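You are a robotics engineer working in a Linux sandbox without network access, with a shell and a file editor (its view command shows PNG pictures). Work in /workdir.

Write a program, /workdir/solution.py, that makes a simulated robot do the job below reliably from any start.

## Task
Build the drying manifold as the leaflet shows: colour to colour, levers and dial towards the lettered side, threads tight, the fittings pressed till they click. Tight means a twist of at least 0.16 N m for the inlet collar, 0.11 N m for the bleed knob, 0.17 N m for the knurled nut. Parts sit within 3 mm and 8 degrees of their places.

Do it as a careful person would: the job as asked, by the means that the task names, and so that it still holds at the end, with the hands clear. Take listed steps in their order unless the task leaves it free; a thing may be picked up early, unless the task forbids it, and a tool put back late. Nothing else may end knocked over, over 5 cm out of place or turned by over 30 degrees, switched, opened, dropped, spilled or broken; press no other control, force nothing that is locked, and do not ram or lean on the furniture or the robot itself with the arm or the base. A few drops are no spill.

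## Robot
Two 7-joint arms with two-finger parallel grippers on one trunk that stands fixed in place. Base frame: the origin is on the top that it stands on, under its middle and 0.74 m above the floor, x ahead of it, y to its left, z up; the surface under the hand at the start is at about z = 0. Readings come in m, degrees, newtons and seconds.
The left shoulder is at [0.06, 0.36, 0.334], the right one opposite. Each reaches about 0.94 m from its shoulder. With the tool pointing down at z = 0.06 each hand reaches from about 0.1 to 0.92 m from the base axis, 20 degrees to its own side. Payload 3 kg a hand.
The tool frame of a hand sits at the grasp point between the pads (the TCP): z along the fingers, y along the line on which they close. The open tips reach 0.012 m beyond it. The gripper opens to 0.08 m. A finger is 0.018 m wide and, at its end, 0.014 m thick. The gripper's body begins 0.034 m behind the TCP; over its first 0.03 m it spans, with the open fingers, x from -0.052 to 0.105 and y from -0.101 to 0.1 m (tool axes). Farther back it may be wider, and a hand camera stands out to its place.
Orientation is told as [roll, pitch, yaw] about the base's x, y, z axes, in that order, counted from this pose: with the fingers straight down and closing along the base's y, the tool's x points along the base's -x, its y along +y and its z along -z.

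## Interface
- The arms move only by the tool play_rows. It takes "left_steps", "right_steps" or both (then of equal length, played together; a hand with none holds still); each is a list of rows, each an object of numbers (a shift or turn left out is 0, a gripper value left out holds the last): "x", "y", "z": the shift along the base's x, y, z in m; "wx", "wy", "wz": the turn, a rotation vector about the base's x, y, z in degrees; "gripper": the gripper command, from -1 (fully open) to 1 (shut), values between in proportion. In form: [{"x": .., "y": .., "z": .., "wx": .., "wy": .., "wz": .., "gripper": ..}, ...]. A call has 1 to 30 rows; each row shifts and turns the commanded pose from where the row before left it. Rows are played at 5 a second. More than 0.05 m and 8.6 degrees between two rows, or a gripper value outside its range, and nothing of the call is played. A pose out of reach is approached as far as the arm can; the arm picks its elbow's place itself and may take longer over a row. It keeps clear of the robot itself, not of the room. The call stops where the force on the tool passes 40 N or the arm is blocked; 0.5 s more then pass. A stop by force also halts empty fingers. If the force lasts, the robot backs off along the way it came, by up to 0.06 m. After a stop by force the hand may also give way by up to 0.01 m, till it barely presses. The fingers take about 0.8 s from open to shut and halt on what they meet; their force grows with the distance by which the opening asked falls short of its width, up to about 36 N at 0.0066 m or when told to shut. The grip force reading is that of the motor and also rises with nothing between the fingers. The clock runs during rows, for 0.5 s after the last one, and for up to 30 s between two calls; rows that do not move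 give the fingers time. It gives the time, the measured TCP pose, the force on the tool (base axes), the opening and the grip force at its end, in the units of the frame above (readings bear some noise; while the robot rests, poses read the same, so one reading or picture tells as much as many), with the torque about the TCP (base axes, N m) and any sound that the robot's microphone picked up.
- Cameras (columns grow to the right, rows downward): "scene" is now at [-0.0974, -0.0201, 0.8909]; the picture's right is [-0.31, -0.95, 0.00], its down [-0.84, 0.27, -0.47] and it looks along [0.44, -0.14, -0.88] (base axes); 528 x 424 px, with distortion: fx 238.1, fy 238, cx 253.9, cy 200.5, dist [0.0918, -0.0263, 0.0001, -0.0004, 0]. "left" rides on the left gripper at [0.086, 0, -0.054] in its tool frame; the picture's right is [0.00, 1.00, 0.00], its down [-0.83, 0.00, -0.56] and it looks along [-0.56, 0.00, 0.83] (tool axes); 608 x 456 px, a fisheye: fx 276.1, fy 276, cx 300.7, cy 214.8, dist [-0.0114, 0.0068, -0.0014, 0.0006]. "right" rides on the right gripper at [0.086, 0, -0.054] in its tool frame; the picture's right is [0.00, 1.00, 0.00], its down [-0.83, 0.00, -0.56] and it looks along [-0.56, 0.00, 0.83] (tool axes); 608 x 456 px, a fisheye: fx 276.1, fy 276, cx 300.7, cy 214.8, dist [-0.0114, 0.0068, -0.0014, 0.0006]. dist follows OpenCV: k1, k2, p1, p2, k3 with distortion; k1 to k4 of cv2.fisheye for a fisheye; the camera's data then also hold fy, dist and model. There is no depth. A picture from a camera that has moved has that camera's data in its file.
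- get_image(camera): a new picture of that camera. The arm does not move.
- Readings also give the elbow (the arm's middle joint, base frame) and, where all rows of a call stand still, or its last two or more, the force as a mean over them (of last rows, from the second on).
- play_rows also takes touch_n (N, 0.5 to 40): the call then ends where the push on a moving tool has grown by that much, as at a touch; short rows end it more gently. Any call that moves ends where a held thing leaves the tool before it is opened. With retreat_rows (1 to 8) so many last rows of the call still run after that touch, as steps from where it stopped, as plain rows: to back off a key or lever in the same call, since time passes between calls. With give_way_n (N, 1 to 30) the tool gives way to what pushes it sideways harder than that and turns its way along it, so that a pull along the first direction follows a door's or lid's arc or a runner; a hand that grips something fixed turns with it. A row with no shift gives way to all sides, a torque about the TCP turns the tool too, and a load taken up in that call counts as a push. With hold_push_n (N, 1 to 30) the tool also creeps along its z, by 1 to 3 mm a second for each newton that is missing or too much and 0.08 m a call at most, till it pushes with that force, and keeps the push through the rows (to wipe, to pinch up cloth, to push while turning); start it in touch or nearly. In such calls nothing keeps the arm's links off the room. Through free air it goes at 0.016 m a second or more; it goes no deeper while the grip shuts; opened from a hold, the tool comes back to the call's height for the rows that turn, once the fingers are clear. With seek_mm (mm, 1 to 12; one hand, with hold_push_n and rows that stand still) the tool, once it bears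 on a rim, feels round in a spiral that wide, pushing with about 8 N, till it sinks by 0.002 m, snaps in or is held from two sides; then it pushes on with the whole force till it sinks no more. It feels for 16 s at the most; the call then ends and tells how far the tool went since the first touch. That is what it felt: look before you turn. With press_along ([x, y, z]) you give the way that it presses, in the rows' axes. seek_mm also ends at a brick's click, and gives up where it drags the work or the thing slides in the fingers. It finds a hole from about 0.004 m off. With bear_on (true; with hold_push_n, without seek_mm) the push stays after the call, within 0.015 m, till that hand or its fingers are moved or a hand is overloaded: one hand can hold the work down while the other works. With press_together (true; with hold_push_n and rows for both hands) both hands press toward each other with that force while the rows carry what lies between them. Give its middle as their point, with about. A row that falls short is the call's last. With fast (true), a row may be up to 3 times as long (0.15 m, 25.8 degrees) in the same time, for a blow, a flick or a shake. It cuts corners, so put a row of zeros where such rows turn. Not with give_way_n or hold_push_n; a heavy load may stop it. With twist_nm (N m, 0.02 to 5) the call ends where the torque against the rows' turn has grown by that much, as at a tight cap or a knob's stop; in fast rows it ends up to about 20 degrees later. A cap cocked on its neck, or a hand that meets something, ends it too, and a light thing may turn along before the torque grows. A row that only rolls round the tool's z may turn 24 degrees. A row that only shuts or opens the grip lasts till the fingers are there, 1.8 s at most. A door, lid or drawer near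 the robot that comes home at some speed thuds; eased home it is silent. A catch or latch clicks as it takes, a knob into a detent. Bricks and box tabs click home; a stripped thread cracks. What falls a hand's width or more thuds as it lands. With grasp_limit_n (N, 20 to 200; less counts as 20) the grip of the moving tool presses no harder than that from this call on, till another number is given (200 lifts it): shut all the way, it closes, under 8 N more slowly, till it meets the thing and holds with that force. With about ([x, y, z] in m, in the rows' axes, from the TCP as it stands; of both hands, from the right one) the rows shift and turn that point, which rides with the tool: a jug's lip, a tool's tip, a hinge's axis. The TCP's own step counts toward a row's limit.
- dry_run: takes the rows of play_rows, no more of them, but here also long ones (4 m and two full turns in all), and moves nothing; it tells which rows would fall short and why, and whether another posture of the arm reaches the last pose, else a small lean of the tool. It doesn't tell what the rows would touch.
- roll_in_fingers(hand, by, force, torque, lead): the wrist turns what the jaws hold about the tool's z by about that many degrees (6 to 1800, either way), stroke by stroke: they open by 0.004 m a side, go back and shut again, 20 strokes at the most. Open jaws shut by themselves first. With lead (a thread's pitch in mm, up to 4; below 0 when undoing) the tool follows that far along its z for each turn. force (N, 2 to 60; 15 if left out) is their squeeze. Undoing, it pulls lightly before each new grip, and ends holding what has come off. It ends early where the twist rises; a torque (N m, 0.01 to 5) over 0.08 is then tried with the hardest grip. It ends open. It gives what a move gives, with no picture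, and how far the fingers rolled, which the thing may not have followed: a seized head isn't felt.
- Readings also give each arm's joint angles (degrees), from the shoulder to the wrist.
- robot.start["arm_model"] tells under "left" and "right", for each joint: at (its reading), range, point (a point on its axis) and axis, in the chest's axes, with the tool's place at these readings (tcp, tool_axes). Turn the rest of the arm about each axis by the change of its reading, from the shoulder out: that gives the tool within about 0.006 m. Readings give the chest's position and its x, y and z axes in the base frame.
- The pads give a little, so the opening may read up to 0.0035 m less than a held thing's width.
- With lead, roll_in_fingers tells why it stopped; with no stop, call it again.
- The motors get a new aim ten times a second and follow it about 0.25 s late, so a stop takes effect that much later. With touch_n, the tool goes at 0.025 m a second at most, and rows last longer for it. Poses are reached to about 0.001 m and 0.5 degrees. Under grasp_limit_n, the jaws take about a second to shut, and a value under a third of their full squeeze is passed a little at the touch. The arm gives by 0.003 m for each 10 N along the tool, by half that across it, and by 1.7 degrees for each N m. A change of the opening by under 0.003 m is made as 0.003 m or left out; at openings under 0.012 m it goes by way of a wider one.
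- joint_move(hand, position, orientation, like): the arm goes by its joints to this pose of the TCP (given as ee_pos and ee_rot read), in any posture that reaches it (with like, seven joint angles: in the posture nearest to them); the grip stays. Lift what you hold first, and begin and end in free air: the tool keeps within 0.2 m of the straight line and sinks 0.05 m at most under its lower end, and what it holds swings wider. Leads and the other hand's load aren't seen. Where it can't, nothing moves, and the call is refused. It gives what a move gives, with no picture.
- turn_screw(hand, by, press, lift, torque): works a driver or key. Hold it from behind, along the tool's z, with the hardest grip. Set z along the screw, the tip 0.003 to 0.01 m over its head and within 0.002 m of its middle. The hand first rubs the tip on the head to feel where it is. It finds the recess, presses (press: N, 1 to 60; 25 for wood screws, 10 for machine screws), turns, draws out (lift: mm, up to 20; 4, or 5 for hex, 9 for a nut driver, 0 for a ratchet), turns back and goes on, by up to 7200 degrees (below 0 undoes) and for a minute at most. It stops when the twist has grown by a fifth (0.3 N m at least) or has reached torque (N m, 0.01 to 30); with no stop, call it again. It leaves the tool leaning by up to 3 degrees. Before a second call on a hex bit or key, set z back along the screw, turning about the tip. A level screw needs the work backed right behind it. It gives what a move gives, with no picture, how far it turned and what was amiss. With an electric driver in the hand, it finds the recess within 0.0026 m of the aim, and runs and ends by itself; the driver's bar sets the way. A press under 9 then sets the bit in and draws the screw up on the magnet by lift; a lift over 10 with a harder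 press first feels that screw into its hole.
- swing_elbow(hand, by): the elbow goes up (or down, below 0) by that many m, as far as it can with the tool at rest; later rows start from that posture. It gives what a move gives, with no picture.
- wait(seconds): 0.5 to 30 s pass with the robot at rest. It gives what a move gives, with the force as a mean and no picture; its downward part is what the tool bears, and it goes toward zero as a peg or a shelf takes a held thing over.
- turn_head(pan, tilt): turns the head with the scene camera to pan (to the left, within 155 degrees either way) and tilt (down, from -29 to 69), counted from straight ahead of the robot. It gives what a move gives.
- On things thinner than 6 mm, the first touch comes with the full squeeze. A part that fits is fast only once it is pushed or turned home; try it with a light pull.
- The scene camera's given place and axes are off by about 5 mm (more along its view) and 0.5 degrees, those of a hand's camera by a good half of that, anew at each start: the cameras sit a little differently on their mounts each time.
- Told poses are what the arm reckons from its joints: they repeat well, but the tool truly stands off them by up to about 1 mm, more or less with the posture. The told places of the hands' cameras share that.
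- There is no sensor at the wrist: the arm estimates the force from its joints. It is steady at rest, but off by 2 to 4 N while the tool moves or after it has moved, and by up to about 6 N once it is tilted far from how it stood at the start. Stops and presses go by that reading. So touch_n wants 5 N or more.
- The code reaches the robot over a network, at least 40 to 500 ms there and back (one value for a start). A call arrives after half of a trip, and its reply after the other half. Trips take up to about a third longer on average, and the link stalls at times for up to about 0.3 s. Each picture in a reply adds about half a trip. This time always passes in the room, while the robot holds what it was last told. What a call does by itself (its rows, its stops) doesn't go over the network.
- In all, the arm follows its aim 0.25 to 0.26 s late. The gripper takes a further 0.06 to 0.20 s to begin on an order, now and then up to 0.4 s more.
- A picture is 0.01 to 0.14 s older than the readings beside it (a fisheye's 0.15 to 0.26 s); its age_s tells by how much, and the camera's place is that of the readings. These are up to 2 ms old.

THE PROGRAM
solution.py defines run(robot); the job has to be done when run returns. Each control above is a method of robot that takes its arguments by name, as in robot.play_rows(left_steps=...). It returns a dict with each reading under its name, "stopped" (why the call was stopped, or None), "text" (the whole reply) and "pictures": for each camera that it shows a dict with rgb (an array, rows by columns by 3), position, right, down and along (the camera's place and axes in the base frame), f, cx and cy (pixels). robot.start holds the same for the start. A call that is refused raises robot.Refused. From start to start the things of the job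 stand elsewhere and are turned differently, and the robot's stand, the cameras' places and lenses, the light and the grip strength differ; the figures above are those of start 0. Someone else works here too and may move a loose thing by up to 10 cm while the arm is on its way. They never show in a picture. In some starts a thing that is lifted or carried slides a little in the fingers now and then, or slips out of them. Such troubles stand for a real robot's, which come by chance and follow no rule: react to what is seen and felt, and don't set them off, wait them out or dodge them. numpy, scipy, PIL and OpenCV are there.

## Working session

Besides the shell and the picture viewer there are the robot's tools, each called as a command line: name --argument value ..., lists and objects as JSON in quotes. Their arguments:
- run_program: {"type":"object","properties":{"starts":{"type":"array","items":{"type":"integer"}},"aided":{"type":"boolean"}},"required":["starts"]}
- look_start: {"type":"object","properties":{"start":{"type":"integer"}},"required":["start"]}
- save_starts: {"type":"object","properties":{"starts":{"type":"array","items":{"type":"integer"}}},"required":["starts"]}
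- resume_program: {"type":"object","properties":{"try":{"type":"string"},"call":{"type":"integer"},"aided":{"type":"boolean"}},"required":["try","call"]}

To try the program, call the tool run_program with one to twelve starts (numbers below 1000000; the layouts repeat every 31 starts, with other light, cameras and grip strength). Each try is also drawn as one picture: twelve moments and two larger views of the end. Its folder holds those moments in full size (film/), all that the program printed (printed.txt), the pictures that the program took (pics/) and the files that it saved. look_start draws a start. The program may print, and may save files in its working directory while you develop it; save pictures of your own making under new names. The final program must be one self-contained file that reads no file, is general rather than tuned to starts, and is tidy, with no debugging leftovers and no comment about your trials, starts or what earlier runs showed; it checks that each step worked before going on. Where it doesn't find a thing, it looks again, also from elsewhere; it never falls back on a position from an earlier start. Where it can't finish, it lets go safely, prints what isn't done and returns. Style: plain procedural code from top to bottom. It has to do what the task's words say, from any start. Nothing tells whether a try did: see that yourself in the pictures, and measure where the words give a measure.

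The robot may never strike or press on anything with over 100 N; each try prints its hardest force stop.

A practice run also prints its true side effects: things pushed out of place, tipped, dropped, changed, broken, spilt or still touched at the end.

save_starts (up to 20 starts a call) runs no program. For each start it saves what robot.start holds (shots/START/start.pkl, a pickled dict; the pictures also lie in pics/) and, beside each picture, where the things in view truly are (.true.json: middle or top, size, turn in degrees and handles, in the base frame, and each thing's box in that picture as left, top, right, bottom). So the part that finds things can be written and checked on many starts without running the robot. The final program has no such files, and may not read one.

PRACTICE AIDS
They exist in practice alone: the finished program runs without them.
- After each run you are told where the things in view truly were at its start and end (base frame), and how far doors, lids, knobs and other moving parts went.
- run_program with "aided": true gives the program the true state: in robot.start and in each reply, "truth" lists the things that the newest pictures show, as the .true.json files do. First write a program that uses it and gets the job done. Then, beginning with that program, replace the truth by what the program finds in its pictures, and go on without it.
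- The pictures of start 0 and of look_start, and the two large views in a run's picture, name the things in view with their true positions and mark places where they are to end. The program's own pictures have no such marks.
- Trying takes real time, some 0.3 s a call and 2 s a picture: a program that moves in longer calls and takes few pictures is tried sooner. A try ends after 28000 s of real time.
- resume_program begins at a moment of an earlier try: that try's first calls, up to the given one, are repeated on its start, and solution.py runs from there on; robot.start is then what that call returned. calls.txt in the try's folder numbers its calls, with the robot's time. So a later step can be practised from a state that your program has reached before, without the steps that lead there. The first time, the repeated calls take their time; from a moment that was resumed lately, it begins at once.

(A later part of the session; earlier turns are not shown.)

run_program --starts '[17,19,20,22,25,27,28,29]' --aided true

```text
start 17: the program ran to its end; ended at 110 s after 55 calls; force stops 0; side effects: none; picture: runs/013_start17/film.png
truly, at the start (base frame, m): manifold block middle [0.373, -0.173, 0.04], turned 92.0 degrees; pleated filter middle [0.493, -0.005, 0.03], turned -8.0 degrees; hanging eye middle [0.251, -0.46, 0.037], turned -135.0 degrees; inlet collar middle [0.473, 0.105, 0.034], turned -90.0 degrees; knurled nut middle [0.246, -0.13, 0.019], turned -104.0 degrees; knurled nut middle [0.136, -0.118, 0.01], turned -126.0 degrees; bleed knob middle [0.467, -0.373, 0.022], turned -36.0 degrees; pressure gauge middle [0.481, -0.468, 0.018], turned 142.0 degrees; blanking stopper middle [0.26, 0.094, 0.019], turned 136.0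 degrees; blanking stopper middle [0.546, 0.11, 0.01], turned -14.0 degrees; red valve middle [0.256, -0.229, 0.017], turned -169.0 degrees; blue valve middle [0.544, 0.068, 0.01], turned 175.0 degrees; yellow valve middle [0.266, -0.079, 0.017], turned -7.0 degrees; green valve middle [0.389, 0.006, 0.036], turned -90.0 degrees; red hose tail middle [0.422, -0.461, 0.017], turned -169.0 degrees; blue hose tail middle [0.465, -0.268, 0.017], turned 121.0 degrees
truly, at the end (base frame, m): manifold block middle [0.373, -0.173, 0.04], turned 92.0 degrees; pleated filter middle [0.493, -0.005, 0.03], turned -8.0 degrees; hanging eye middle [0.251, -0.46, 0.037], turned -135.0 degrees; inlet collar middle [0.473, 0.105, 0.034], turned -90.0 degrees; knurled nut middle [0.246, -0.13, 0.019], turned -104.0 degrees; knurled nut middle [0.136, -0.118, 0.01], turned -126.0 degrees; bleed knob middle [0.467, -0.373, 0.022], turned -36.0 degrees; pressure gauge middle [0.481, -0.468, 0.018], turned 142.0 degrees; blanking stopper middle [0.26, 0.094, 0.019], turned 136.0 degrees; blanking stopper middle [0.546, 0.11, 0.01], turned -14.0 degrees; red valve middle [0.256, -0.229, 0.017], turned -169.0 degrees; blue valve middle [0.544, 0.068, 0.01], turned 175.0 degrees; yellow valve middle [0.266, -0.079, 0.017], turned -7.0 degrees; green valve middle [0.389, 0.006, 0.036], turned -90.0 degrees; red hose tail middle [0.422, -0.461, 0.017], turned -169.0 degrees; blue hose tail middle [0.465, -0.268, 0.017], turned 121.0 degrees

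start 19: the program ran to its end; ended at 108 s after 55 calls; force stops 0; side effects: none; picture: runs/013_start19/film.png
truly, at the start (base frame, m): manifold block middle [0.405, 0.02, 0.04], turned -90.0 degrees; pleated filter middle [0.486, 0.32, 0.03], turned -173.0 degrees; hanging eye middle [0.292, -0.267, 0.037], turned 86.0 degrees; inlet collar middle [0.594, 0.286, 0.025], turned -57.0 degrees; knurled nut middle [0.122, -0.074, 0.01], turned 91.0 degrees; knurled nut middle [0.255, 0.041, 0.019], turned 29.0 degrees; bleed knob middle [0.489, -0.251, 0.022], turned -177.0 degrees; pressure gauge middle [0.474, -0.18, 0.018], turned 127.0 degrees; blanking stopper middle [0.271, 0.148, 0.019], turned 107.0 degrees; blanking stopper middle [0.499, 0.242, 0.019], turned -179.0 degrees; red valve middle [0.295, 0.099, 0.017], turned 86.0 degrees; blue valve middle [0.459, 0.265, 0.017], turned 171.0 degrees; yellow valve middle [0.236, 0.278, 0.017], turned -114.0 degrees; green valve middle [0.429, 0.199, 0.018], turned 158.0 degrees; red hose tail middle [0.425, -0.25, 0.017], turned 170.0 degrees; blue hose tail middle [0.338, -0.17, 0.035], turned -90.0 degrees
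truly, at the end (base frame, m): manifold block middle [0.405, 0.02, 0.04], turned -90.0 degrees; pleated filter middle [0.486, 0.32, 0.03], turned -173.0 degrees; hanging eye middle [0.292, -0.267, 0.037], turned 86.0 degrees; inlet collar middle [0.594, 0.286, 0.025], turned -57.0 degrees; knurled nut middle [0.122, -0.074, 0.01], turned 91.0 degrees; knurled nut middle [0.255, 0.041, 0.019], turned 29.0 degrees; bleed knob middle [0.489, -0.251, 0.022], turned -177.0 degrees; pressure gauge middle [0.474, -0.18, 0.018], turned 127.0 degrees; blanking stopper middle [0.271, 0.148, 0.019], turned 107.0 degrees; blanking stopper middle [0.499, 0.242, 0.019], turned -179.0 degrees; red valve middle [0.295, 0.099, 0.017], turned 86.0 degrees; blue valve middle [0.459, 0.265, 0.017], turned 171.0 degrees; yellow valve middle [0.236, 0.278, 0.017], turned -114.0 degrees; green valve middle [0.429, 0.199, 0.018], turned 158.0 degrees; red hose tail middle [0.425, -0.25, 0.017], turned 170.0 degrees; blue hose tail middle [0.338, -0.17, 0.035], turned -90.0 degrees

start 20: the program ran to its end; ended at 97 s after 55 calls; force stops 0; side effects: none; picture: runs/013_start20/film.png
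truly, at the start (base frame, m): manifold block middle [0.405, -0.18, 0.04], turned -90.0 degrees; pleated filter middle [0.478, 0.025, 0.03], turned -90.0 degrees; hanging eye middle [0.258, -0.18, 0.037], turned -90.0 degrees; inlet collar middle [0.635, 0.08, 0.025], turned 90.0 degrees; knurled nut middle [0.153, -0.129, 0.01], turned 39.0 degrees; knurled nut middle [0.2, -0.402, 0.019], turned 50.0 degrees; bleed knob middle [0.44, -0.375, 0.022], turned 111.0 degrees; pressure gauge middle [0.458, -0.461, 0.018], turned 17.0 degrees; blanking stopper middle [0.254, -0.009, 0.019], turned 109.0 degrees; blanking stopper middle [0.433, 0.033, 0.019], turned 79.0 degrees; red valve middle [0.29, 0.113, 0.017], turned -20.0 degrees; blue valve middle [0.441, 0.12, 0.017], turned -22.0 degrees; yellow valve middle [0.303, -0.143, 0.017], turned -101.0 degrees; green valve middle [0.389, 0.006, 0.036], turned -90.0 degrees; red hose tail middle [0.503, -0.367, 0.018], turned 156.0 degrees; blue hose tail middle [0.426, -0.457, 0.018], turned 74.0 degrees
truly, at the end (base frame, m): manifold block middle [0.405, -0.18, 0.04], turned -90.0 degrees; pleated filter middle [0.478, 0.025, 0.03], turned -90.0 degrees; hanging eye middle [0.258, -0.18, 0.037], turned -90.0 degrees; inlet collar middle [0.635, 0.08, 0.025], turned 90.0 degrees; knurled nut middle [0.153, -0.129, 0.01], turned 39.0 degrees; knurled nut middle [0.2, -0.402, 0.019], turned 50.0 degrees; bleed knob middle [0.44, -0.375, 0.022], turned 111.0 degrees; pressure gauge middle [0.458, -0.461, 0.018], turned 17.0 degrees; blanking stopper middle [0.254, -0.009, 0.019], turned 109.0 degrees; blanking stopper middle [0.433, 0.033, 0.019], turned 79.0 degrees; red valve middle [0.29, 0.113, 0.017],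 turned -20.0 degrees; blue valve middle [0.441, 0.12, 0.017], turned -22.0 degrees; yellow valve middle [0.303, -0.143, 0.017], turned -101.0 degrees; green valve middle [0.389, 0.006, 0.036], turned -90.0 degrees; red hose tail middle [0.503, -0.367, 0.018], turned 156.0 degrees; blue hose tail middle [0.426, -0.457, 0.018], turned 74.0 degrees

start 22: the program ran to its end; ended at 116 s after 55 calls; force stops 0; side effects: none; picture: runs/013_start22/film.png
truly, at the start (base frame, m): manifold block middle [0.405, -0.18, 0.04], turned -90.0 degrees; pleated filter middle [0.478, 0.025, 0.03], turned -90.0 degrees; hanging eye middle [0.192, -0.456, 0.037], turned -86.0 degrees; inlet collar middle [0.473, 0.105, 0.034], turned -90.0 degrees; knurled nut middle [0.179, -0.261, 0.01], turned -15.0 degrees; knurled nut middle [0.218, -0.332, 0.019], turned -92.0 degrees; bleed knob middle [0.502, -0.33, 0.022], turned -15.0 degrees; pressure gauge middle [0.393, -0.422, 0.045], turned -90.0 degrees; blanking stopper middle [0.215, 0.052, 0.019], turned 158.0 degrees; blanking stopper middle [0.565, 0.113, 0.01], turned 0.0 degrees; red valve middle [0.291, 0.038, 0.017], turned -170.0 degrees; blue valve middle [0.389, 0.11, 0.036], turned -90.0 degrees; yellow valve middle [0.276, -0.1, 0.017], turned -152.0 degrees; green valve middle [0.389, 0.006, 0.036], turned -90.0 degrees; red hose tail middle [0.473, -0.411, 0.017], turned -147.0 degrees; blue hose tail middle [0.342, -0.508, 0.008], turned -95.0 degrees
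truly, at the end (base frame, m): manifold block middle [0.405, -0.18, 0.04], turned -90.0 degrees; pleated filter middle [0.478, 0.025, 0.03], turned -90.0 degrees; hanging eye middle [0.192, -0.456, 0.037], turned -86.0 degrees; inlet collar middle [0.473, 0.105, 0.034], turned -90.0 degrees; knurled nut middle [0.179, -0.261, 0.01], turned -15.0 degrees; knurled nut middle [0.218, -0.332, 0.019], turned -92.0 degrees; bleed knob middle [0.502, -0.33, 0.022], turned -15.0 degrees; pressure gauge middle [0.393, -0.422, 0.045], turned -90.0 degrees; blanking stopper middle [0.215, 0.052, 0.019], turned 158.0 degrees; blanking stopper middle [0.565, 0.113, 0.01], turned 0.0 degrees; red valve middle [0.291, 0.038, 0.017], turned -170.0 degrees; blue valve middle [0.389, 0.11, 0.036], turned -90.0 degrees; yellow valve middle [0.276, -0.1, 0.017], turned -152.0 degrees; green valve middle [0.389, 0.006, 0.036], turned -90.0 degrees; red hose tail middle [0.473, -0.411, 0.017], turned -147.0 degrees; blue hose tail middle [0.342, -0.508, 0.008], turned -95.0 degrees

start 25: the program ran to its end; ended at 106 s after 55 calls; force stops 0; side effects: none; picture: runs/013_start25/film.png
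truly, at the start (base frame, m): manifold block middle [0.405, -0.18, 0.04], turned -90.0 degrees; pleated filter middle [0.486, 0.067, 0.03], turned 139.0 degrees; hanging eye middle [0.235, -0.506, 0.036], turned 62.0 degrees; inlet collar middle [0.591, 0.109, 0.025], turned 83.0 degrees; knurled nut middle [0.141, -0.063, 0.01], turned 172.0 degrees; knurled nut middle [0.117, -0.175, 0.01], turned -126.0 degrees; bleed knob middle [0.435, -0.476, 0.022], turned 62.0 degrees; pressure gauge middle [0.393, -0.422, 0.045], turned -90.0 degrees; blanking stopper middle [0.298, 0.075, 0.019], turned 178.0 degrees; blanking stopper middle [0.495, -0.038, 0.019], turned 39.0 degrees; red valve middle [0.284, -0.007, 0.017], turned 167.0 degrees; blue valve middle [0.442, 0.125, 0.017], turned 16.0 degrees; yellow valve middle [0.243, 0.076, 0.017], turned -59.0 degrees; green valve middle [0.433, 0.012, 0.017], turned 8.0 degrees; red hose tail middle [0.393, -0.474, 0.035], turned -90.0 degrees; blue hose tail middle [0.449, -0.389, 0.017], turned -86.0 degrees
truly, at the end (base frame, m): manifold block middle [0.405, -0.18, 0.04], turned -90.0 degrees; pleated filter middle [0.486, 0.067, 0.03], turned 139.0 degrees; hanging eye middle [0.235, -0.506, 0.036], turned 62.0 degrees; inlet collar middle [0.591, 0.109, 0.025], turned 83.0 degrees; knurled nut middle [0.141, -0.063, 0.01], turned 172.0 degrees; knurled nut middle [0.117, -0.175, 0.01], turned -126.0 degrees; bleed knob middle [0.435, -0.476, 0.022], turned 62.0 degrees; pressure gauge middle [0.393, -0.422, 0.045], turned -90.0 degrees; blanking stopper middle [0.298, 0.075, 0.019], turned 178.0 degrees; blanking stopper middle [0.495, -0.038, 0.019], turned 39.0 degrees; red valve middle [0.284, -0.007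, 0.017], turned 167.0 degrees; blue valve middle [0.442, 0.125, 0.017], turned 16.0 degrees; yellow valve middle [0.243, 0.076, 0.017], turned -59.0 degrees; green valve middle [0.433, 0.012, 0.017], turned 8.0 degrees; red hose tail middle [0.393, -0.474, 0.035], turned -90.0 degrees; blue hose tail middle [0.449, -0.389, 0.017], turned -86.0 degrees

start 27: the program ran to its end; ended at 89 s after 55 calls; force stops 0; side effects: none; picture: runs/013_start27/film.png
truly, at the start (base frame, m): manifold block middle [0.405, -0.18, 0.04], turned -90.0 degrees; pleated filter middle [0.478, 0.025, 0.03], turned -90.0 degrees; hanging eye middle [0.2, -0.452, 0.037], turned -133.0 degrees; inlet collar middle [0.473, 0.105, 0.034], turned -90.0 degrees; knurled nut middle [0.142, -0.267, 0.01], turned 35.0 degrees; knurled nut middle [0.233, -0.273, 0.019], turned -173.0 degrees; bleed knob middle [0.439, -0.477, 0.022], turned -92.0 degrees; pressure gauge middle [0.483, -0.409, 0.018], turned -18.0 degrees; blanking stopper middle [0.292, 0.108, 0.019], turned -144.0 degrees; blanking stopper middle [0.425, 0.053, 0.019], turned 170.0 degrees; red valve middle [0.229, 0.086, 0.017], turned 85.0 degrees; blue valve middle [0.389, 0.11, 0.036], turned -90.0 degrees; yellow valve middle [0.265, -0.04, 0.017], turned -170.0 degrees; green valve middle [0.54, 0.088, 0.014], turned 71.0 degrees; red hose tail middle [0.446, -0.367, 0.017], turned 166.0 degrees; blue hose tail middle [0.338, -0.37, 0.035], turned -90.0 degrees
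truly, at the end (base frame, m): manifold block middle [0.405, -0.18, 0.04], turned -90.0 degrees; pleated filter middle [0.478, 0.025, 0.03], turned -90.0 degrees; hanging eye middle [0.2, -0.452, 0.037], turned -133.0 degrees; inlet collar middle [0.473, 0.105, 0.034], turned -90.0 degrees; knurled nut middle [0.142, -0.267, 0.01], turned 35.0 degrees; knurled nut middle [0.233, -0.273, 0.019], turned -173.0 degrees; bleed knob middle [0.439, -0.477, 0.022], turned -92.0 degrees; pressure gauge middle [0.483, -0.409, 0.018], turned -18.0 degrees; blanking stopper middle [0.292, 0.108, 0.019], turned -144.0 degrees; blanking stopper middle [0.425, 0.053, 0.019], turned 170.0 degrees; red valve middle [0.229, 0.086, 0.017], turned 85.0 degrees; blue valve middle [0.389, 0.11, 0.036], turned -90.0 degrees; yellow valve middle [0.265, -0.04, 0.017], turned -170.0 degrees; green valve middle [0.54, 0.088, 0.014], turned 71.0 degrees; red hose tail middle [0.446, -0.367, 0.017], turned 166.0 degrees; blue hose tail middle [0.338, -0.37, 0.035], turned -90.0 degrees

start 28: the program ran to its end; ended at 104 s after 55 calls; force stops 0; side effects: none; picture: runs/013_start28/film.png
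truly, at the start (base frame, m): manifold block middle [0.405, -0.28, 0.04], turned -90.0 degrees; pleated filter middle [0.576, 0.004, 0.018], turned -94.0 degrees; hanging eye middle [0.265, -0.229, 0.037], turned 152.0 degrees; inlet collar middle [0.473, 0.005, 0.034], turned -90.0 degrees; knurled nut middle [0.216, -0.49, 0.019], turned -122.0 degrees; knurled nut middle [0.19, -0.359, 0.019], turned 57.0 degrees; bleed knob middle [0.338, -0.574, 0.026], turned -90.0 degrees; pressure gauge middle [0.487, -0.479, 0.018], turned -33.0 degrees; blanking stopper middle [0.275, -0.084, 0.019], turned -149.0 degrees; blanking stopper middle [0.393, -0.042, 0.026], turned -90.0 degrees; red valve middle [0.273, 0.029, 0.017], turned 173.0 degrees; blue valve middle [0.389, 0.01, 0.036], turned -90.0 degrees; yellow valve middle [0.292, -0.16, 0.017], turned 151.0 degrees; green valve middle [0.454, -0.103, 0.017], turned -51.0 degrees; red hose tail middle [0.435, -0.556, 0.017], turned 127.0 degrees; blue hose tail middle [0.338, -0.47, 0.035], turned -90.0 degrees
truly, at the end (base frame, m): manifold block middle [0.405, -0.28, 0.04], turned -90.0 degrees; pleated filter middle [0.576, 0.004, 0.018], turned -94.0 degrees; hanging eye middle [0.265, -0.229, 0.037], turned 152.0 degrees; inlet collar middle [0.473, 0.005, 0.034], turned -90.0 degrees; knurled nut middle [0.216, -0.49, 0.019], turned -122.0 degrees; knurled nut middle [0.19, -0.359, 0.019], turned 57.0 degrees; bleed knob middle [0.338, -0.574, 0.026], turned -90.0 degrees; pressure gauge middle [0.487, -0.479, 0.018], turned -33.0 degrees; blanking stopper middle [0.275, -0.084, 0.019], turned -149.0 degrees; blanking stopper middle [0.393, -0.042, 0.026], turned -90.0 degrees; red valve middle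 [0.273, 0.029, 0.017], turned 173.0 degrees; blue valve middle [0.389, 0.01, 0.036], turned -90.0 degrees; yellow valve middle [0.292, -0.16, 0.017], turned 151.0 degrees; green valve middle [0.454, -0.103, 0.017], turned -51.0 degrees; red hose tail middle [0.435, -0.556, 0.017], turned 127.0 degrees; blue hose tail middle [0.338, -0.47, 0.035], turned -90.0 degrees

start 29: the program ran to its end; ended at 104 s after 55 calls; force stops 0; side effects: none; picture: runs/013_start29/film.png
truly, at the start (base frame, m): manifold block middle [0.39, -0.176, 0.04], turned -93.0 degrees; pleated filter middle [0.446, 0.018, 0.03], turned -91.0 degrees; hanging eye middle [0.258, -0.18, 0.037], turned -90.0 degrees; inlet collar middle [0.473, 0.105, 0.034], turned -90.0 degrees; knurled nut middle [0.253, -0.033, 0.019], turned 131.0 degrees; knurled nut middle [0.193, -0.2, 0.019], turned -163.0 degrees; bleed knob middle [0.338, -0.474, 0.026], turned -90.0 degrees; pressure gauge middle [0.448, -0.475, 0.018], turned 56.0 degrees; blanking stopper middle [0.297, 0.067, 0.019], turned -88.0 degrees; blanking stopper middle [0.495, -0.084, 0.019], turned 152.0 degrees; red valve middle [0.273, -0.076, 0.017], turned 60.0 degrees; blue valve middle [0.551, 0.064, 0.008], turned -24.0 degrees; yellow valve middle [0.247, 0.085, 0.017], turned -19.0 degrees; green valve middle [0.389, 0.006, 0.036], turned -90.0 degrees; red hose tail middle [0.439, -0.375, 0.017], turned -180.0 degrees; blue hose tail middle [0.464, -0.43, 0.017], turned 62.0 degrees
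truly, at the end (base frame, m): manifold block middle [0.39, -0.176, 0.04], turned -93.0 degrees; pleated filter middle [0.446, 0.018, 0.03], turned -91.0 degrees; hanging eye middle [0.258, -0.18, 0.037], turned -90.0 degrees; inlet collar middle [0.473, 0.105, 0.034], turned -90.0 degrees; knurled nut middle [0.253, -0.033, 0.019], turned 131.0 degrees; knurled nut middle [0.193, -0.2, 0.019], turned -163.0 degrees; bleed knob middle [0.338, -0.474, 0.026], turned -90.0 degrees; pressure gauge middle [0.448, -0.475, 0.018], turned 56.0 degrees; blanking stopper middle [0.297, 0.067, 0.019], turned -88.0 degrees; blanking stopper middle [0.495, -0.084, 0.019], turned 152.0 degrees; red valve middle [0.273, -0.076, 0.017], turned 60.0 degrees; blue valve middle [0.551, 0.064, 0.008], turned -24.0 degrees; yellow valve middle [0.247, 0.085, 0.017], turned -19.0 degrees; green valve middle [0.389, 0.006, 0.036], turned -90.0 degrees; red hose tail middle [0.439, -0.375, 0.017], turned -180.0 degrees; blue hose tail middle [0.464, -0.43, 0.017], turned 62.0 degrees
```

```bash
cd /workdir; ls; ls dev dev/parts; cat dev/parts/00_head.py dev/parts/10_basics.py
```

```text
dev
pics
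runs
shots
solution.py
start0
tab.py
tab2.py
dev:
__pycache__
base.py
build.sh
cache
cal0.py
cal1_left.npy
collect.py
ed.py
lib.py
mont.py
mp.py
parts
t_bench.py
t_cache.py
t_cal.py
t_find.py

dev/parts:
00_head.py
10_basics.py
15_shapes.py
20_camera.py
30_fit.py
35_bench.py
40_parts.py
50_motion.py
"""Builds the drying manifold of the leaflet, step by step."""
import cv2
import numpy as np
from scipy.spatial import ConvexHull
from scipy.spatial.transform import Rotation

MM = 0.001
AHEAD, SIDEWAYS, UP = np.eye(3)
HANDS = ('left', 'right')
OTHER = {'left': 'right', 'right': 'left'}
FINGERS_DOWN = np.diag([-1.0, 1.0, -1.0, 1.0])
ELBOW_PULL = np.array([0, 0, 0.2, 0, 0.05, 0, 0])

state = {}
arms = {}
cameras = {name: dict(mount=np.zeros(6), gains=np.ones(3, np.float32)) for name in HANDS + ('scene',)}
world = dict(cloths=[], parts=[])


# ---------------------------------------------------------------- poses

def length(v):
    return np.sqrt(np.einsum('...i,...i', v, v))


def unit(v):
    return np.asarray(v, float) / (length(v)[..., None] + 1e-12)


def cross(a, b):
    a, b = np.asarray(a), np.asarray(b)
    return a[..., [1, 2, 0]] * b[..., [2, 0, 1]] - a[..., [2, 0, 1]] * b[..., [1, 2, 0]]


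def shift(v):
    pose = np.eye(4)
    pose[:3, 3] = v
    return pose


def turn(axis, degrees):
    pose = np.eye(4)
    pose[:3, :3] = cv2.Rodrigues(unit(axis) * np.radians(degrees))[0]
    return pose


def frame(origin, z, x):
    """The pose at origin with this z axis and its x axis as near to x as can be."""
    z = unit(z)
    x = unit(np.asarray(x, float) - z * np.dot(x, z))
    pose = shift(origin)
    pose[:3, :3] = np.stack([x, cross(z, x), z], axis=1)
    return pose


def inverse(pose):
    back = np.eye(4)
    back[:3, :3] = pose[:3, :3].T
    back[:3, 3] = -pose[:3, :3].T @ pose[:3, 3]
    return back


def apply(pose, points):
    return np.asarray(points, float) @ pose[:3, :3].T + pose[:3, 3]


def raised(pose, by):
    return shift(UP * by) @ pose


def spun(pose, rotation):
    """The pose turned about its own origin by a rotation given in base axes."""
    return shift(pose[:3, 3]) @ rotation @ shift(-pose[:3, 3]) @ pose


def gap(a, b):
    """The shift (m) and the rotation vector (degrees) that lead from a to b."""
    rotation = Rotation.from_matrix(b[:3, :3] @ a[:3, :3].T)
    return b[:3, 3] - a[:3, 3], rotation.as_rotvec(degrees=True)


def apart(a, b):
    step, twist = gap(a, b)
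    return length(step), length(twist)


def angle_between(a, b):
    return np.degrees(np.arccos(np.clip(np.dot(unit(a), unit(b)), -1, 1)))


def heading(v):
    return np.degrees(np.arctan2(v[1], v[0]))


def tool_down(position, yaw=0, pitch=0):
    return shift(position) @ turn(UP, yaw) @ turn(SIDEWAYS, pitch) @ FINGERS_DOWN


# ---------------------------------------------------------------- arm model

def tool(hand):
    reading = state['reading']
    pose = shift(reading[hand + '_ee_pos'])
    pose[:3, :3] = Rotation.from_euler('xyz', reading[hand + '_ee_rot'], degrees=True).as_matrix()
    return pose @ FINGERS_DOWN


def joints(hand):
    return np.array(state['reading'][hand + '_joint angles'], float)


def read_arms(start):
    """Keeps each arm's joint axes and limits, in the base frame."""
    chest = shift(start['chest position'])
    chest[:3, :3] = np.transpose(start['chest axes'])
    for hand in HANDS:
        model = start['arm_model'][hand]
        home = shift(model['tcp'])
        home[:3, :3] = np.transpose(model['tool_axes'])
        arms[hand] = dict(points=apply(chest, model['point']), axes=unit(model['axis']) @ chest[:3, :3].T,
                          at=np.array(model['at']), limits=np.array(model['range']).T, home=chest @ home)


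def arm_at(hand, angles):
    """The tool pose, the joints' points and their axes at these joint angles."""
    arm = arms[hand]
    pose, points, axes = np.eye(4), np.empty((7, 3)), np.empty((7, 3))
    for k, by in enumerate(np.radians(angles - arm['at'])):
        point, axis = arm['points'][k], arm['axes'][k]
        points[k], axes[k] = pose[:3, :3] @ point + pose[:3, 3], pose[:3, :3] @ axis
        step = np.eye(4)
        step[:3, :3] = cv2.Rodrigues(axis * by)[0]
        step[:3, 3] = point - step[:3, :3] @ point
        pose = pose @ step
    return pose @ arm['home'], points, axes


def solve_arm(hand, goal, angles, rounds=12):
    """Joint angles near the given ones that reach goal, or None."""
    low, high = arms[hand]['limits']
    for count in range(rounds):
        pose, points, axes = arm_at(hand, angles)
        error = np.r_[goal[:3, 3] - pose[:3, 3], 0.3 * cv2.Rodrigues(goal[:3, :3] @ pose[:3, :3].T)[0][:, 0]]
        if count > 1 and length(error) < 0.0015:
            return angles
        jacobian = np.vstack([cross(axes, pose[:3, 3] - points).T, 0.3 * axes.T])
        pseudo = jacobian.T @ np.linalg.inv(jacobian @ jacobian.T + 2e-4 * np.eye(6))
        ease = np.maximum(low + 20 - angles, 0) - np.maximum(angles - high + 20, 0) - angles * ELBOW_PULL
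        step = np.degrees(pseudo @ error) + (np.eye(7) - pseudo @ jacobian) @ ease * 0.6 ** count
        angles = np.clip(angles + step * min(1, 25 / (abs(step).max() + 1e-9)), low + 1.5, high - 1.5)
    return None


def follow(hand, path, angles):
    """The joint angles at each pose of a path, or None where the arm can't keep to it."""
    postures = []
    for pose in path:
        angles = solve_arm(hand, pose, angles)
        if angles is None:
            return None
        postures.append(angles)
    return postures
```

```bash
cd /workdir; cat dev/parts/15_shapes.py dev/parts/20_camera.py
```

```text
# ---------------------------------------------------------------- shapes, as lists of convex pieces (sizes in mm)

def piece(corners, paint):
    corners = np.asarray(corners, float) * MM
    planes = np.unique(ConvexHull(corners).equations.round(6), axis=0)
    return dict(corners=corners, normals=planes[:, :3], offsets=planes[:, 3], paint=paint)


def brick(xs, ys, zs, paint):
    return piece([(x, y, z) for x in xs for y in ys for z in zs], paint)


def drum(radius, ends, paint, at=(0, 0), axis=2):
    """A cylinder along one of the three axes."""
    angles = np.radians(np.arange(9, 360, 18))
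    ring = at + 1.006 * radius * np.c_[np.cos(angles), np.sin(angles)]
    return piece(np.vstack([np.insert(ring, axis, end, axis=1) for end in ends]), paint)


def disc(radius, level, paint, at=(0, 0), axis=2):
    return drum(radius, (level - 0.05, level + 0.05), paint, at, axis)


def placed(shape, pose):
    moved = []
    for each in shape:
        normals = each['normals'] @ pose[:3, :3].T
        moved.append(dict(each, corners=apply(pose, each['corners']), normals=normals,
                          offsets=each['offsets'] - normals @ pose[:3, 3]))
    return moved


def corners_of(shape):
    return np.vstack([each['corners'] for each in shape])


def middle_of(shape):
    corners = corners_of(shape)
    return (corners.min(axis=0) + corners.max(axis=0)) / 2


def size_of(shape):
    return min(length(np.ptp(corners_of(shape), axis=0)), 0.1)


def cast(shape, origin, directions):
    """For each ray the piece that it meets first (-1 for none) and how far off that is."""
    nearest, met = np.full(len(directions), 9.0), np.full(len(directions), -1)
    for index, each in enumerate(shape):
        slope = each['normals'] @ directions.T + 1e-12
        reach = -(each['normals'] @ origin + each['offsets'])[:, None] / slope
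        enter = np.where(slope < 0, reach, -9).max(axis=0)
        hit = (enter < np.where(slope > 0, reach, 9).min(axis=0)) & (enter > 0) & (enter < nearest)
        nearest[hit], met[hit] = enter[hit], index
    return met, nearest


def hand_shape(opening):
    fingers = []
    for side in (1, -1):
        inner = opening / MM / 2
        fingers.append(piece([(x * half, side * (inner + y), z) for x in (1, -1)
                              for half, thick, z in ((9, 14, 12), (10.5, 27, -34)) for y in (0, thick)], None))
    return fingers + [
        piece([(x * half, y, z) for x in (1, -1) for y in (-101, 101)
               for half, z in ((20, -34), (30, -60), (32, -100))], None),
        brick((-52, -20), (-18, 18), (-48, -84), None),
        piece([(x, y, z) for y in (-16, 16) for x, z in ((98, -48), (111, -68), (75, -62), (90, -100))], None),
        drum(48, (-100, -260), None)]


PORTS = [('red', 120), ('blue', 72), ('black', 24), ('yellow', -24), ('black', -72), ('green', -120)]
PORT_ROW, BACK_ROW = -38, 28
BORE, STUDS, GAUGE_HOLE, KNOB_HOLE = 112, (50, -34), -78, -124
BLOCK_TOP, BOARD_TOP, RACK_FLOOR = 49 * MM, 9 * MM, 12 * MM
LIKE_ENOUGH = 0.25

BLOCK_BODY = [brick((-64, 64), (-150, 150), (-40, -0.1), 'orange')]
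BLOCK_FACE = BLOCK_BODY + [disc(15, 0, colour, (PORT_ROW, y)) for colour, y in PORTS]
BLOCK = BLOCK_FACE + [drum(23.5, (0, 8), 'black', (BACK_ROW, BORE))] + [
    drum(2.4, (0, 21), 'mirror', (BACK_ROW, y)) for y in STUDS]
BOARD = [brick((-169, 169), (-317, 317), (-9, 0), 'wood'),
         brick((-47, 55), (166, 310), (0, 16), 'rack'), brick((-40, 55), (-314, -170), (0, 16), 'rack')]
LEAFLET = [piece([(x, y, z) for y in (-213, 213) for x, z in ((171, -9), (326, 262), (335, 262), (335, -9))], None)]
ARM_FOOT = [drum(62, (0, 400), None), piece([(x, y * side, z) for side in (1, -1) for x, y, z in (
    (74, 30, 0), (45, 72, 0), (-150, 97, 0), (62, 25, 140), (25, 62, 140), (-150, 70, 110))], None)]


def valve(colour):
    return [drum(10, (13, 48), colour), drum(5.8, (0, 13), colour), brick((14.5, 18), (-3.5, 3.5), (16.5, 38.5), 'lever')]


def tail(colour):
    return [drum(8.5, (13, 26), colour), drum(5, (0, 13), colour), drum(6, (26, 46), colour)]


SHAPES = {
    'filter': [drum(18, (0, 42), 'pleats'), disc(18, 42, 'black'), disc(18, 0, 'black')],
    'collar': [drum(28, (0, 33), 'black'), drum(17, (33, 50), 'black')],
    'eye': [brick((-13, 13), (-56, 56), (0, 4), 'slate'), brick((-8, 8), (-19, 19), (44, 56), 'black')]
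    + [brick((-8, 8), (y - 3, y + 3), (4, 44), 'black') for y in (-16, 16)]
    + [disc(4, 4, 'gap', (0, y)) for y in (-42, 42)],
    'nut': [drum(12.5, (7, 19), 'mirror'), drum(8, (0, 7), 'mirror'), disc(12.5, 19, 'steel'), disc(12.5, 7, 'steel'),
            disc(8, 0, 'steel'), disc(3, 19.1, 'hole'), disc(3, -0.1, 'hole')],
    'knob': [drum(13, (12, 26), 'mirror'), drum(3.5, (0, 12), 'brass'), disc(13, 26, 'white'), disc(13, 12, 'white')],
    'gauge': [drum(20, (-9, 9), 'mirror', (0, 45), 0), drum(7, (13, 26), 'brass'), drum(5, (0, 13), 'brass'),
              disc(20, 9, 'steel', (0, 45), 0), disc(20, -9, 'steel', (0, 45), 0)],
    'stopper': [drum(10, (13, 28), 'black'), drum(5.8, (0, 13), 'black')]}
COLOURS = [colour for colour, _ in PORTS if colour != 'black']
SHAPES.update({colour + ' valve': valve(colour) for colour in COLOURS})
SHAPES.update({colour + ' tail': tail(colour) for colour in COLOURS})


# ---------------------------------------------------------------- cameras

def project(view, points):
    """The pixels at which a view shows these points."""
    seen = (points - view['pose'][:3, 3]) @ view['pose'][:3, :3]
    radius, depth, k = length(seen[..., :2]) + 1e-12, seen[..., 2], view['dist']
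    if view['model'] == 'fisheye':
        angle = np.arctan2(radius, depth)
        square = angle * angle
        scale = angle * (1 + square * (k[0] + square * (k[1] + square * (k[2] + square * k[3])))) / radius
    else:
        depth = np.maximum(depth, 0.6 * radius)
        square = (radius / depth) ** 2
        scale = (1 + square * (k[0] + square * (k[1] + square * k[4]))) / depth
    return seen[..., :2] * scale[..., None] * (view['f'], view['fy']) + (view['cx'], view['cy'])


def sample(image, pixels):
    """The image's values at these pixels, 0 outside it."""
    grid = np.asarray(pixels, np.float32).reshape(-1, pixels.shape[-2], 2)
    values = cv2.remap(image, grid, None, cv2.INTER_LINEAR)
    return values.reshape(pixels.shape[:-1] + image.shape[2:])


def photograph(camera):
    view = dict(state['robot'].get_image(camera=camera)['pictures'][camera], camera=camera)
    view['told'] = shift(view['position'])
    view['told'][:3, :3] = np.stack([view['right'], view['down'], view['along']], axis=1)
    view['hand'] = placed(hand_shape(width(camera))[:3], tool(camera)) if camera in HANDS else []
    return develop(view)


# Each paint: its hue and how far that may stray, its ranges of saturation and brightness, the weight of its
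# edges, and how it stands out: by its colour, by being darker, or by any contrast.
PAINTS = {
    'red': (0, 10, (0.48, 2), (0.1, 9), 1, 'colour'),
    'yellow': (45, 9, (0.62, 2), (0.15, 9), 1, 'colour'),
    'green': (125, 40, (0.3, 2), (0.08, 9), 1, 'colour'),
    'blue': (222, 25, (0.36, 2), (0.1, 9), 1, 'colour'),
    'orange': (18, 8, (0.58, 2), (0.15, 9), 1, 'colour'),
    'wood': (37, 9, (0.24, 0.6), (0.2, 9), 1, 'colour'),
    'rack': (25, 6, (0.35, 0.66), (0.15, 9), 0.5, 'contrast'),
    'brass': (42, 12, (0.62, 2), (0.12, 9), 1.5, 'colour'),
    'coloured': (0, 999, (0.3, 2), (0.05, 9), 1, 'colour'),
    'black': (0, 999, (-1, 0.5), (-1, 0.33), 1, 'darker'),
    'slate': (0, 999, (-1, 0.35), (-1, 0.55), 1, 'contrast'),
    'steel': (0, 999, (-1, 0.27), (0.14, 9), 1, 'contrast'),
    'white': (0, 999, (-1, 0.2), (0.4, 9), 1, 'contrast'),
    'pleats': (0, 999, (-1, 0.45), (0.15, 9), 0.5, 'contrast'),
    'lever': (0, 999, (-1, 0.4), (0.15, 9), 0.7, 'contrast'),
    'mirror': (0, 999, (-1, 2), (-1, 9), 0.4, 'contrast'),
    'gap': (0, 999, (-1, 2), (-1, 9), 1, 'contrast'),
    'hole': (0, 999, (-1, 2), (-1, 9), 2.5, 'darker')}


def painted(view, paint):
    """A map of how much each pixel looks like this paint."""
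    if paint not in view['paints']:
        hue, stray, (pale, rich), (dark, bright) = PAINTS[paint][:4]
        hues, saturation, value = np.moveaxis(cv2.cvtColor(view['colours'] / 255, cv2.COLOR_RGB2HSV), -1, 0)
        inside = np.min([(stray - abs((hues - hue + 180) % 360 - 180)) / 6, (saturation - pale) / 0.12,
                         (rich - saturation) / 0.12, (value - dark) / 0.1, (bright - value) / 0.1], axis=0)
        view['paints'][paint] = np.uint8(255 * np.clip(0.5 + inside, 0, 1))
    return view['paints'][paint]


def in_sight(view, points, screens=()):
    """Which points lie in the picture, hidden neither by the camera's own hand nor by the screens."""
    pixels = project(view, points)
    rows, columns = view['rgb'].shape[:2]
    inside = ((pixels > 3) & (pixels < (columns - 4, rows - 4))).all(axis=1)
    inside &= length(pixels - (view['cx'], view['cy'])) < 1.04 * view['f']
    eye = view['pose'][:3, 3]
    distance = length(points - eye)
    return inside & (cast(view['hand'] + list(screens), eye, unit(points - eye))[1] > distance - 2.5 * MM)


def balance(views, points, colour):
    """The gains that give the surface at these points this colour."""
    seen = np.vstack([sample(view['rgb'], project(view, points))[in_sight(view, points)] for view in views])
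    return np.float32(colour / np.maximum(np.median(seen, axis=0), 10))


def develop(view):
    """Applies what is known of the camera's mount and colour cast to a view."""
    lens = cameras[view['camera']]
    view['pose'] = view['told'] @ nudge(lens['mount'])
    view['colours'] = cv2.GaussianBlur(np.float32(view['rgb']), (0, 0), 0.7) * lens['gains']
    view['tones'], view['paints'] = np.log(view['colours'] + 20), {}
    grey = view['tones'].mean(axis=2)
    view['detail'] = cv2.GaussianBlur(grey, (0, 0), 1.5) - cv2.GaussianBlur(grey, (0, 0), 6)
    return view
```

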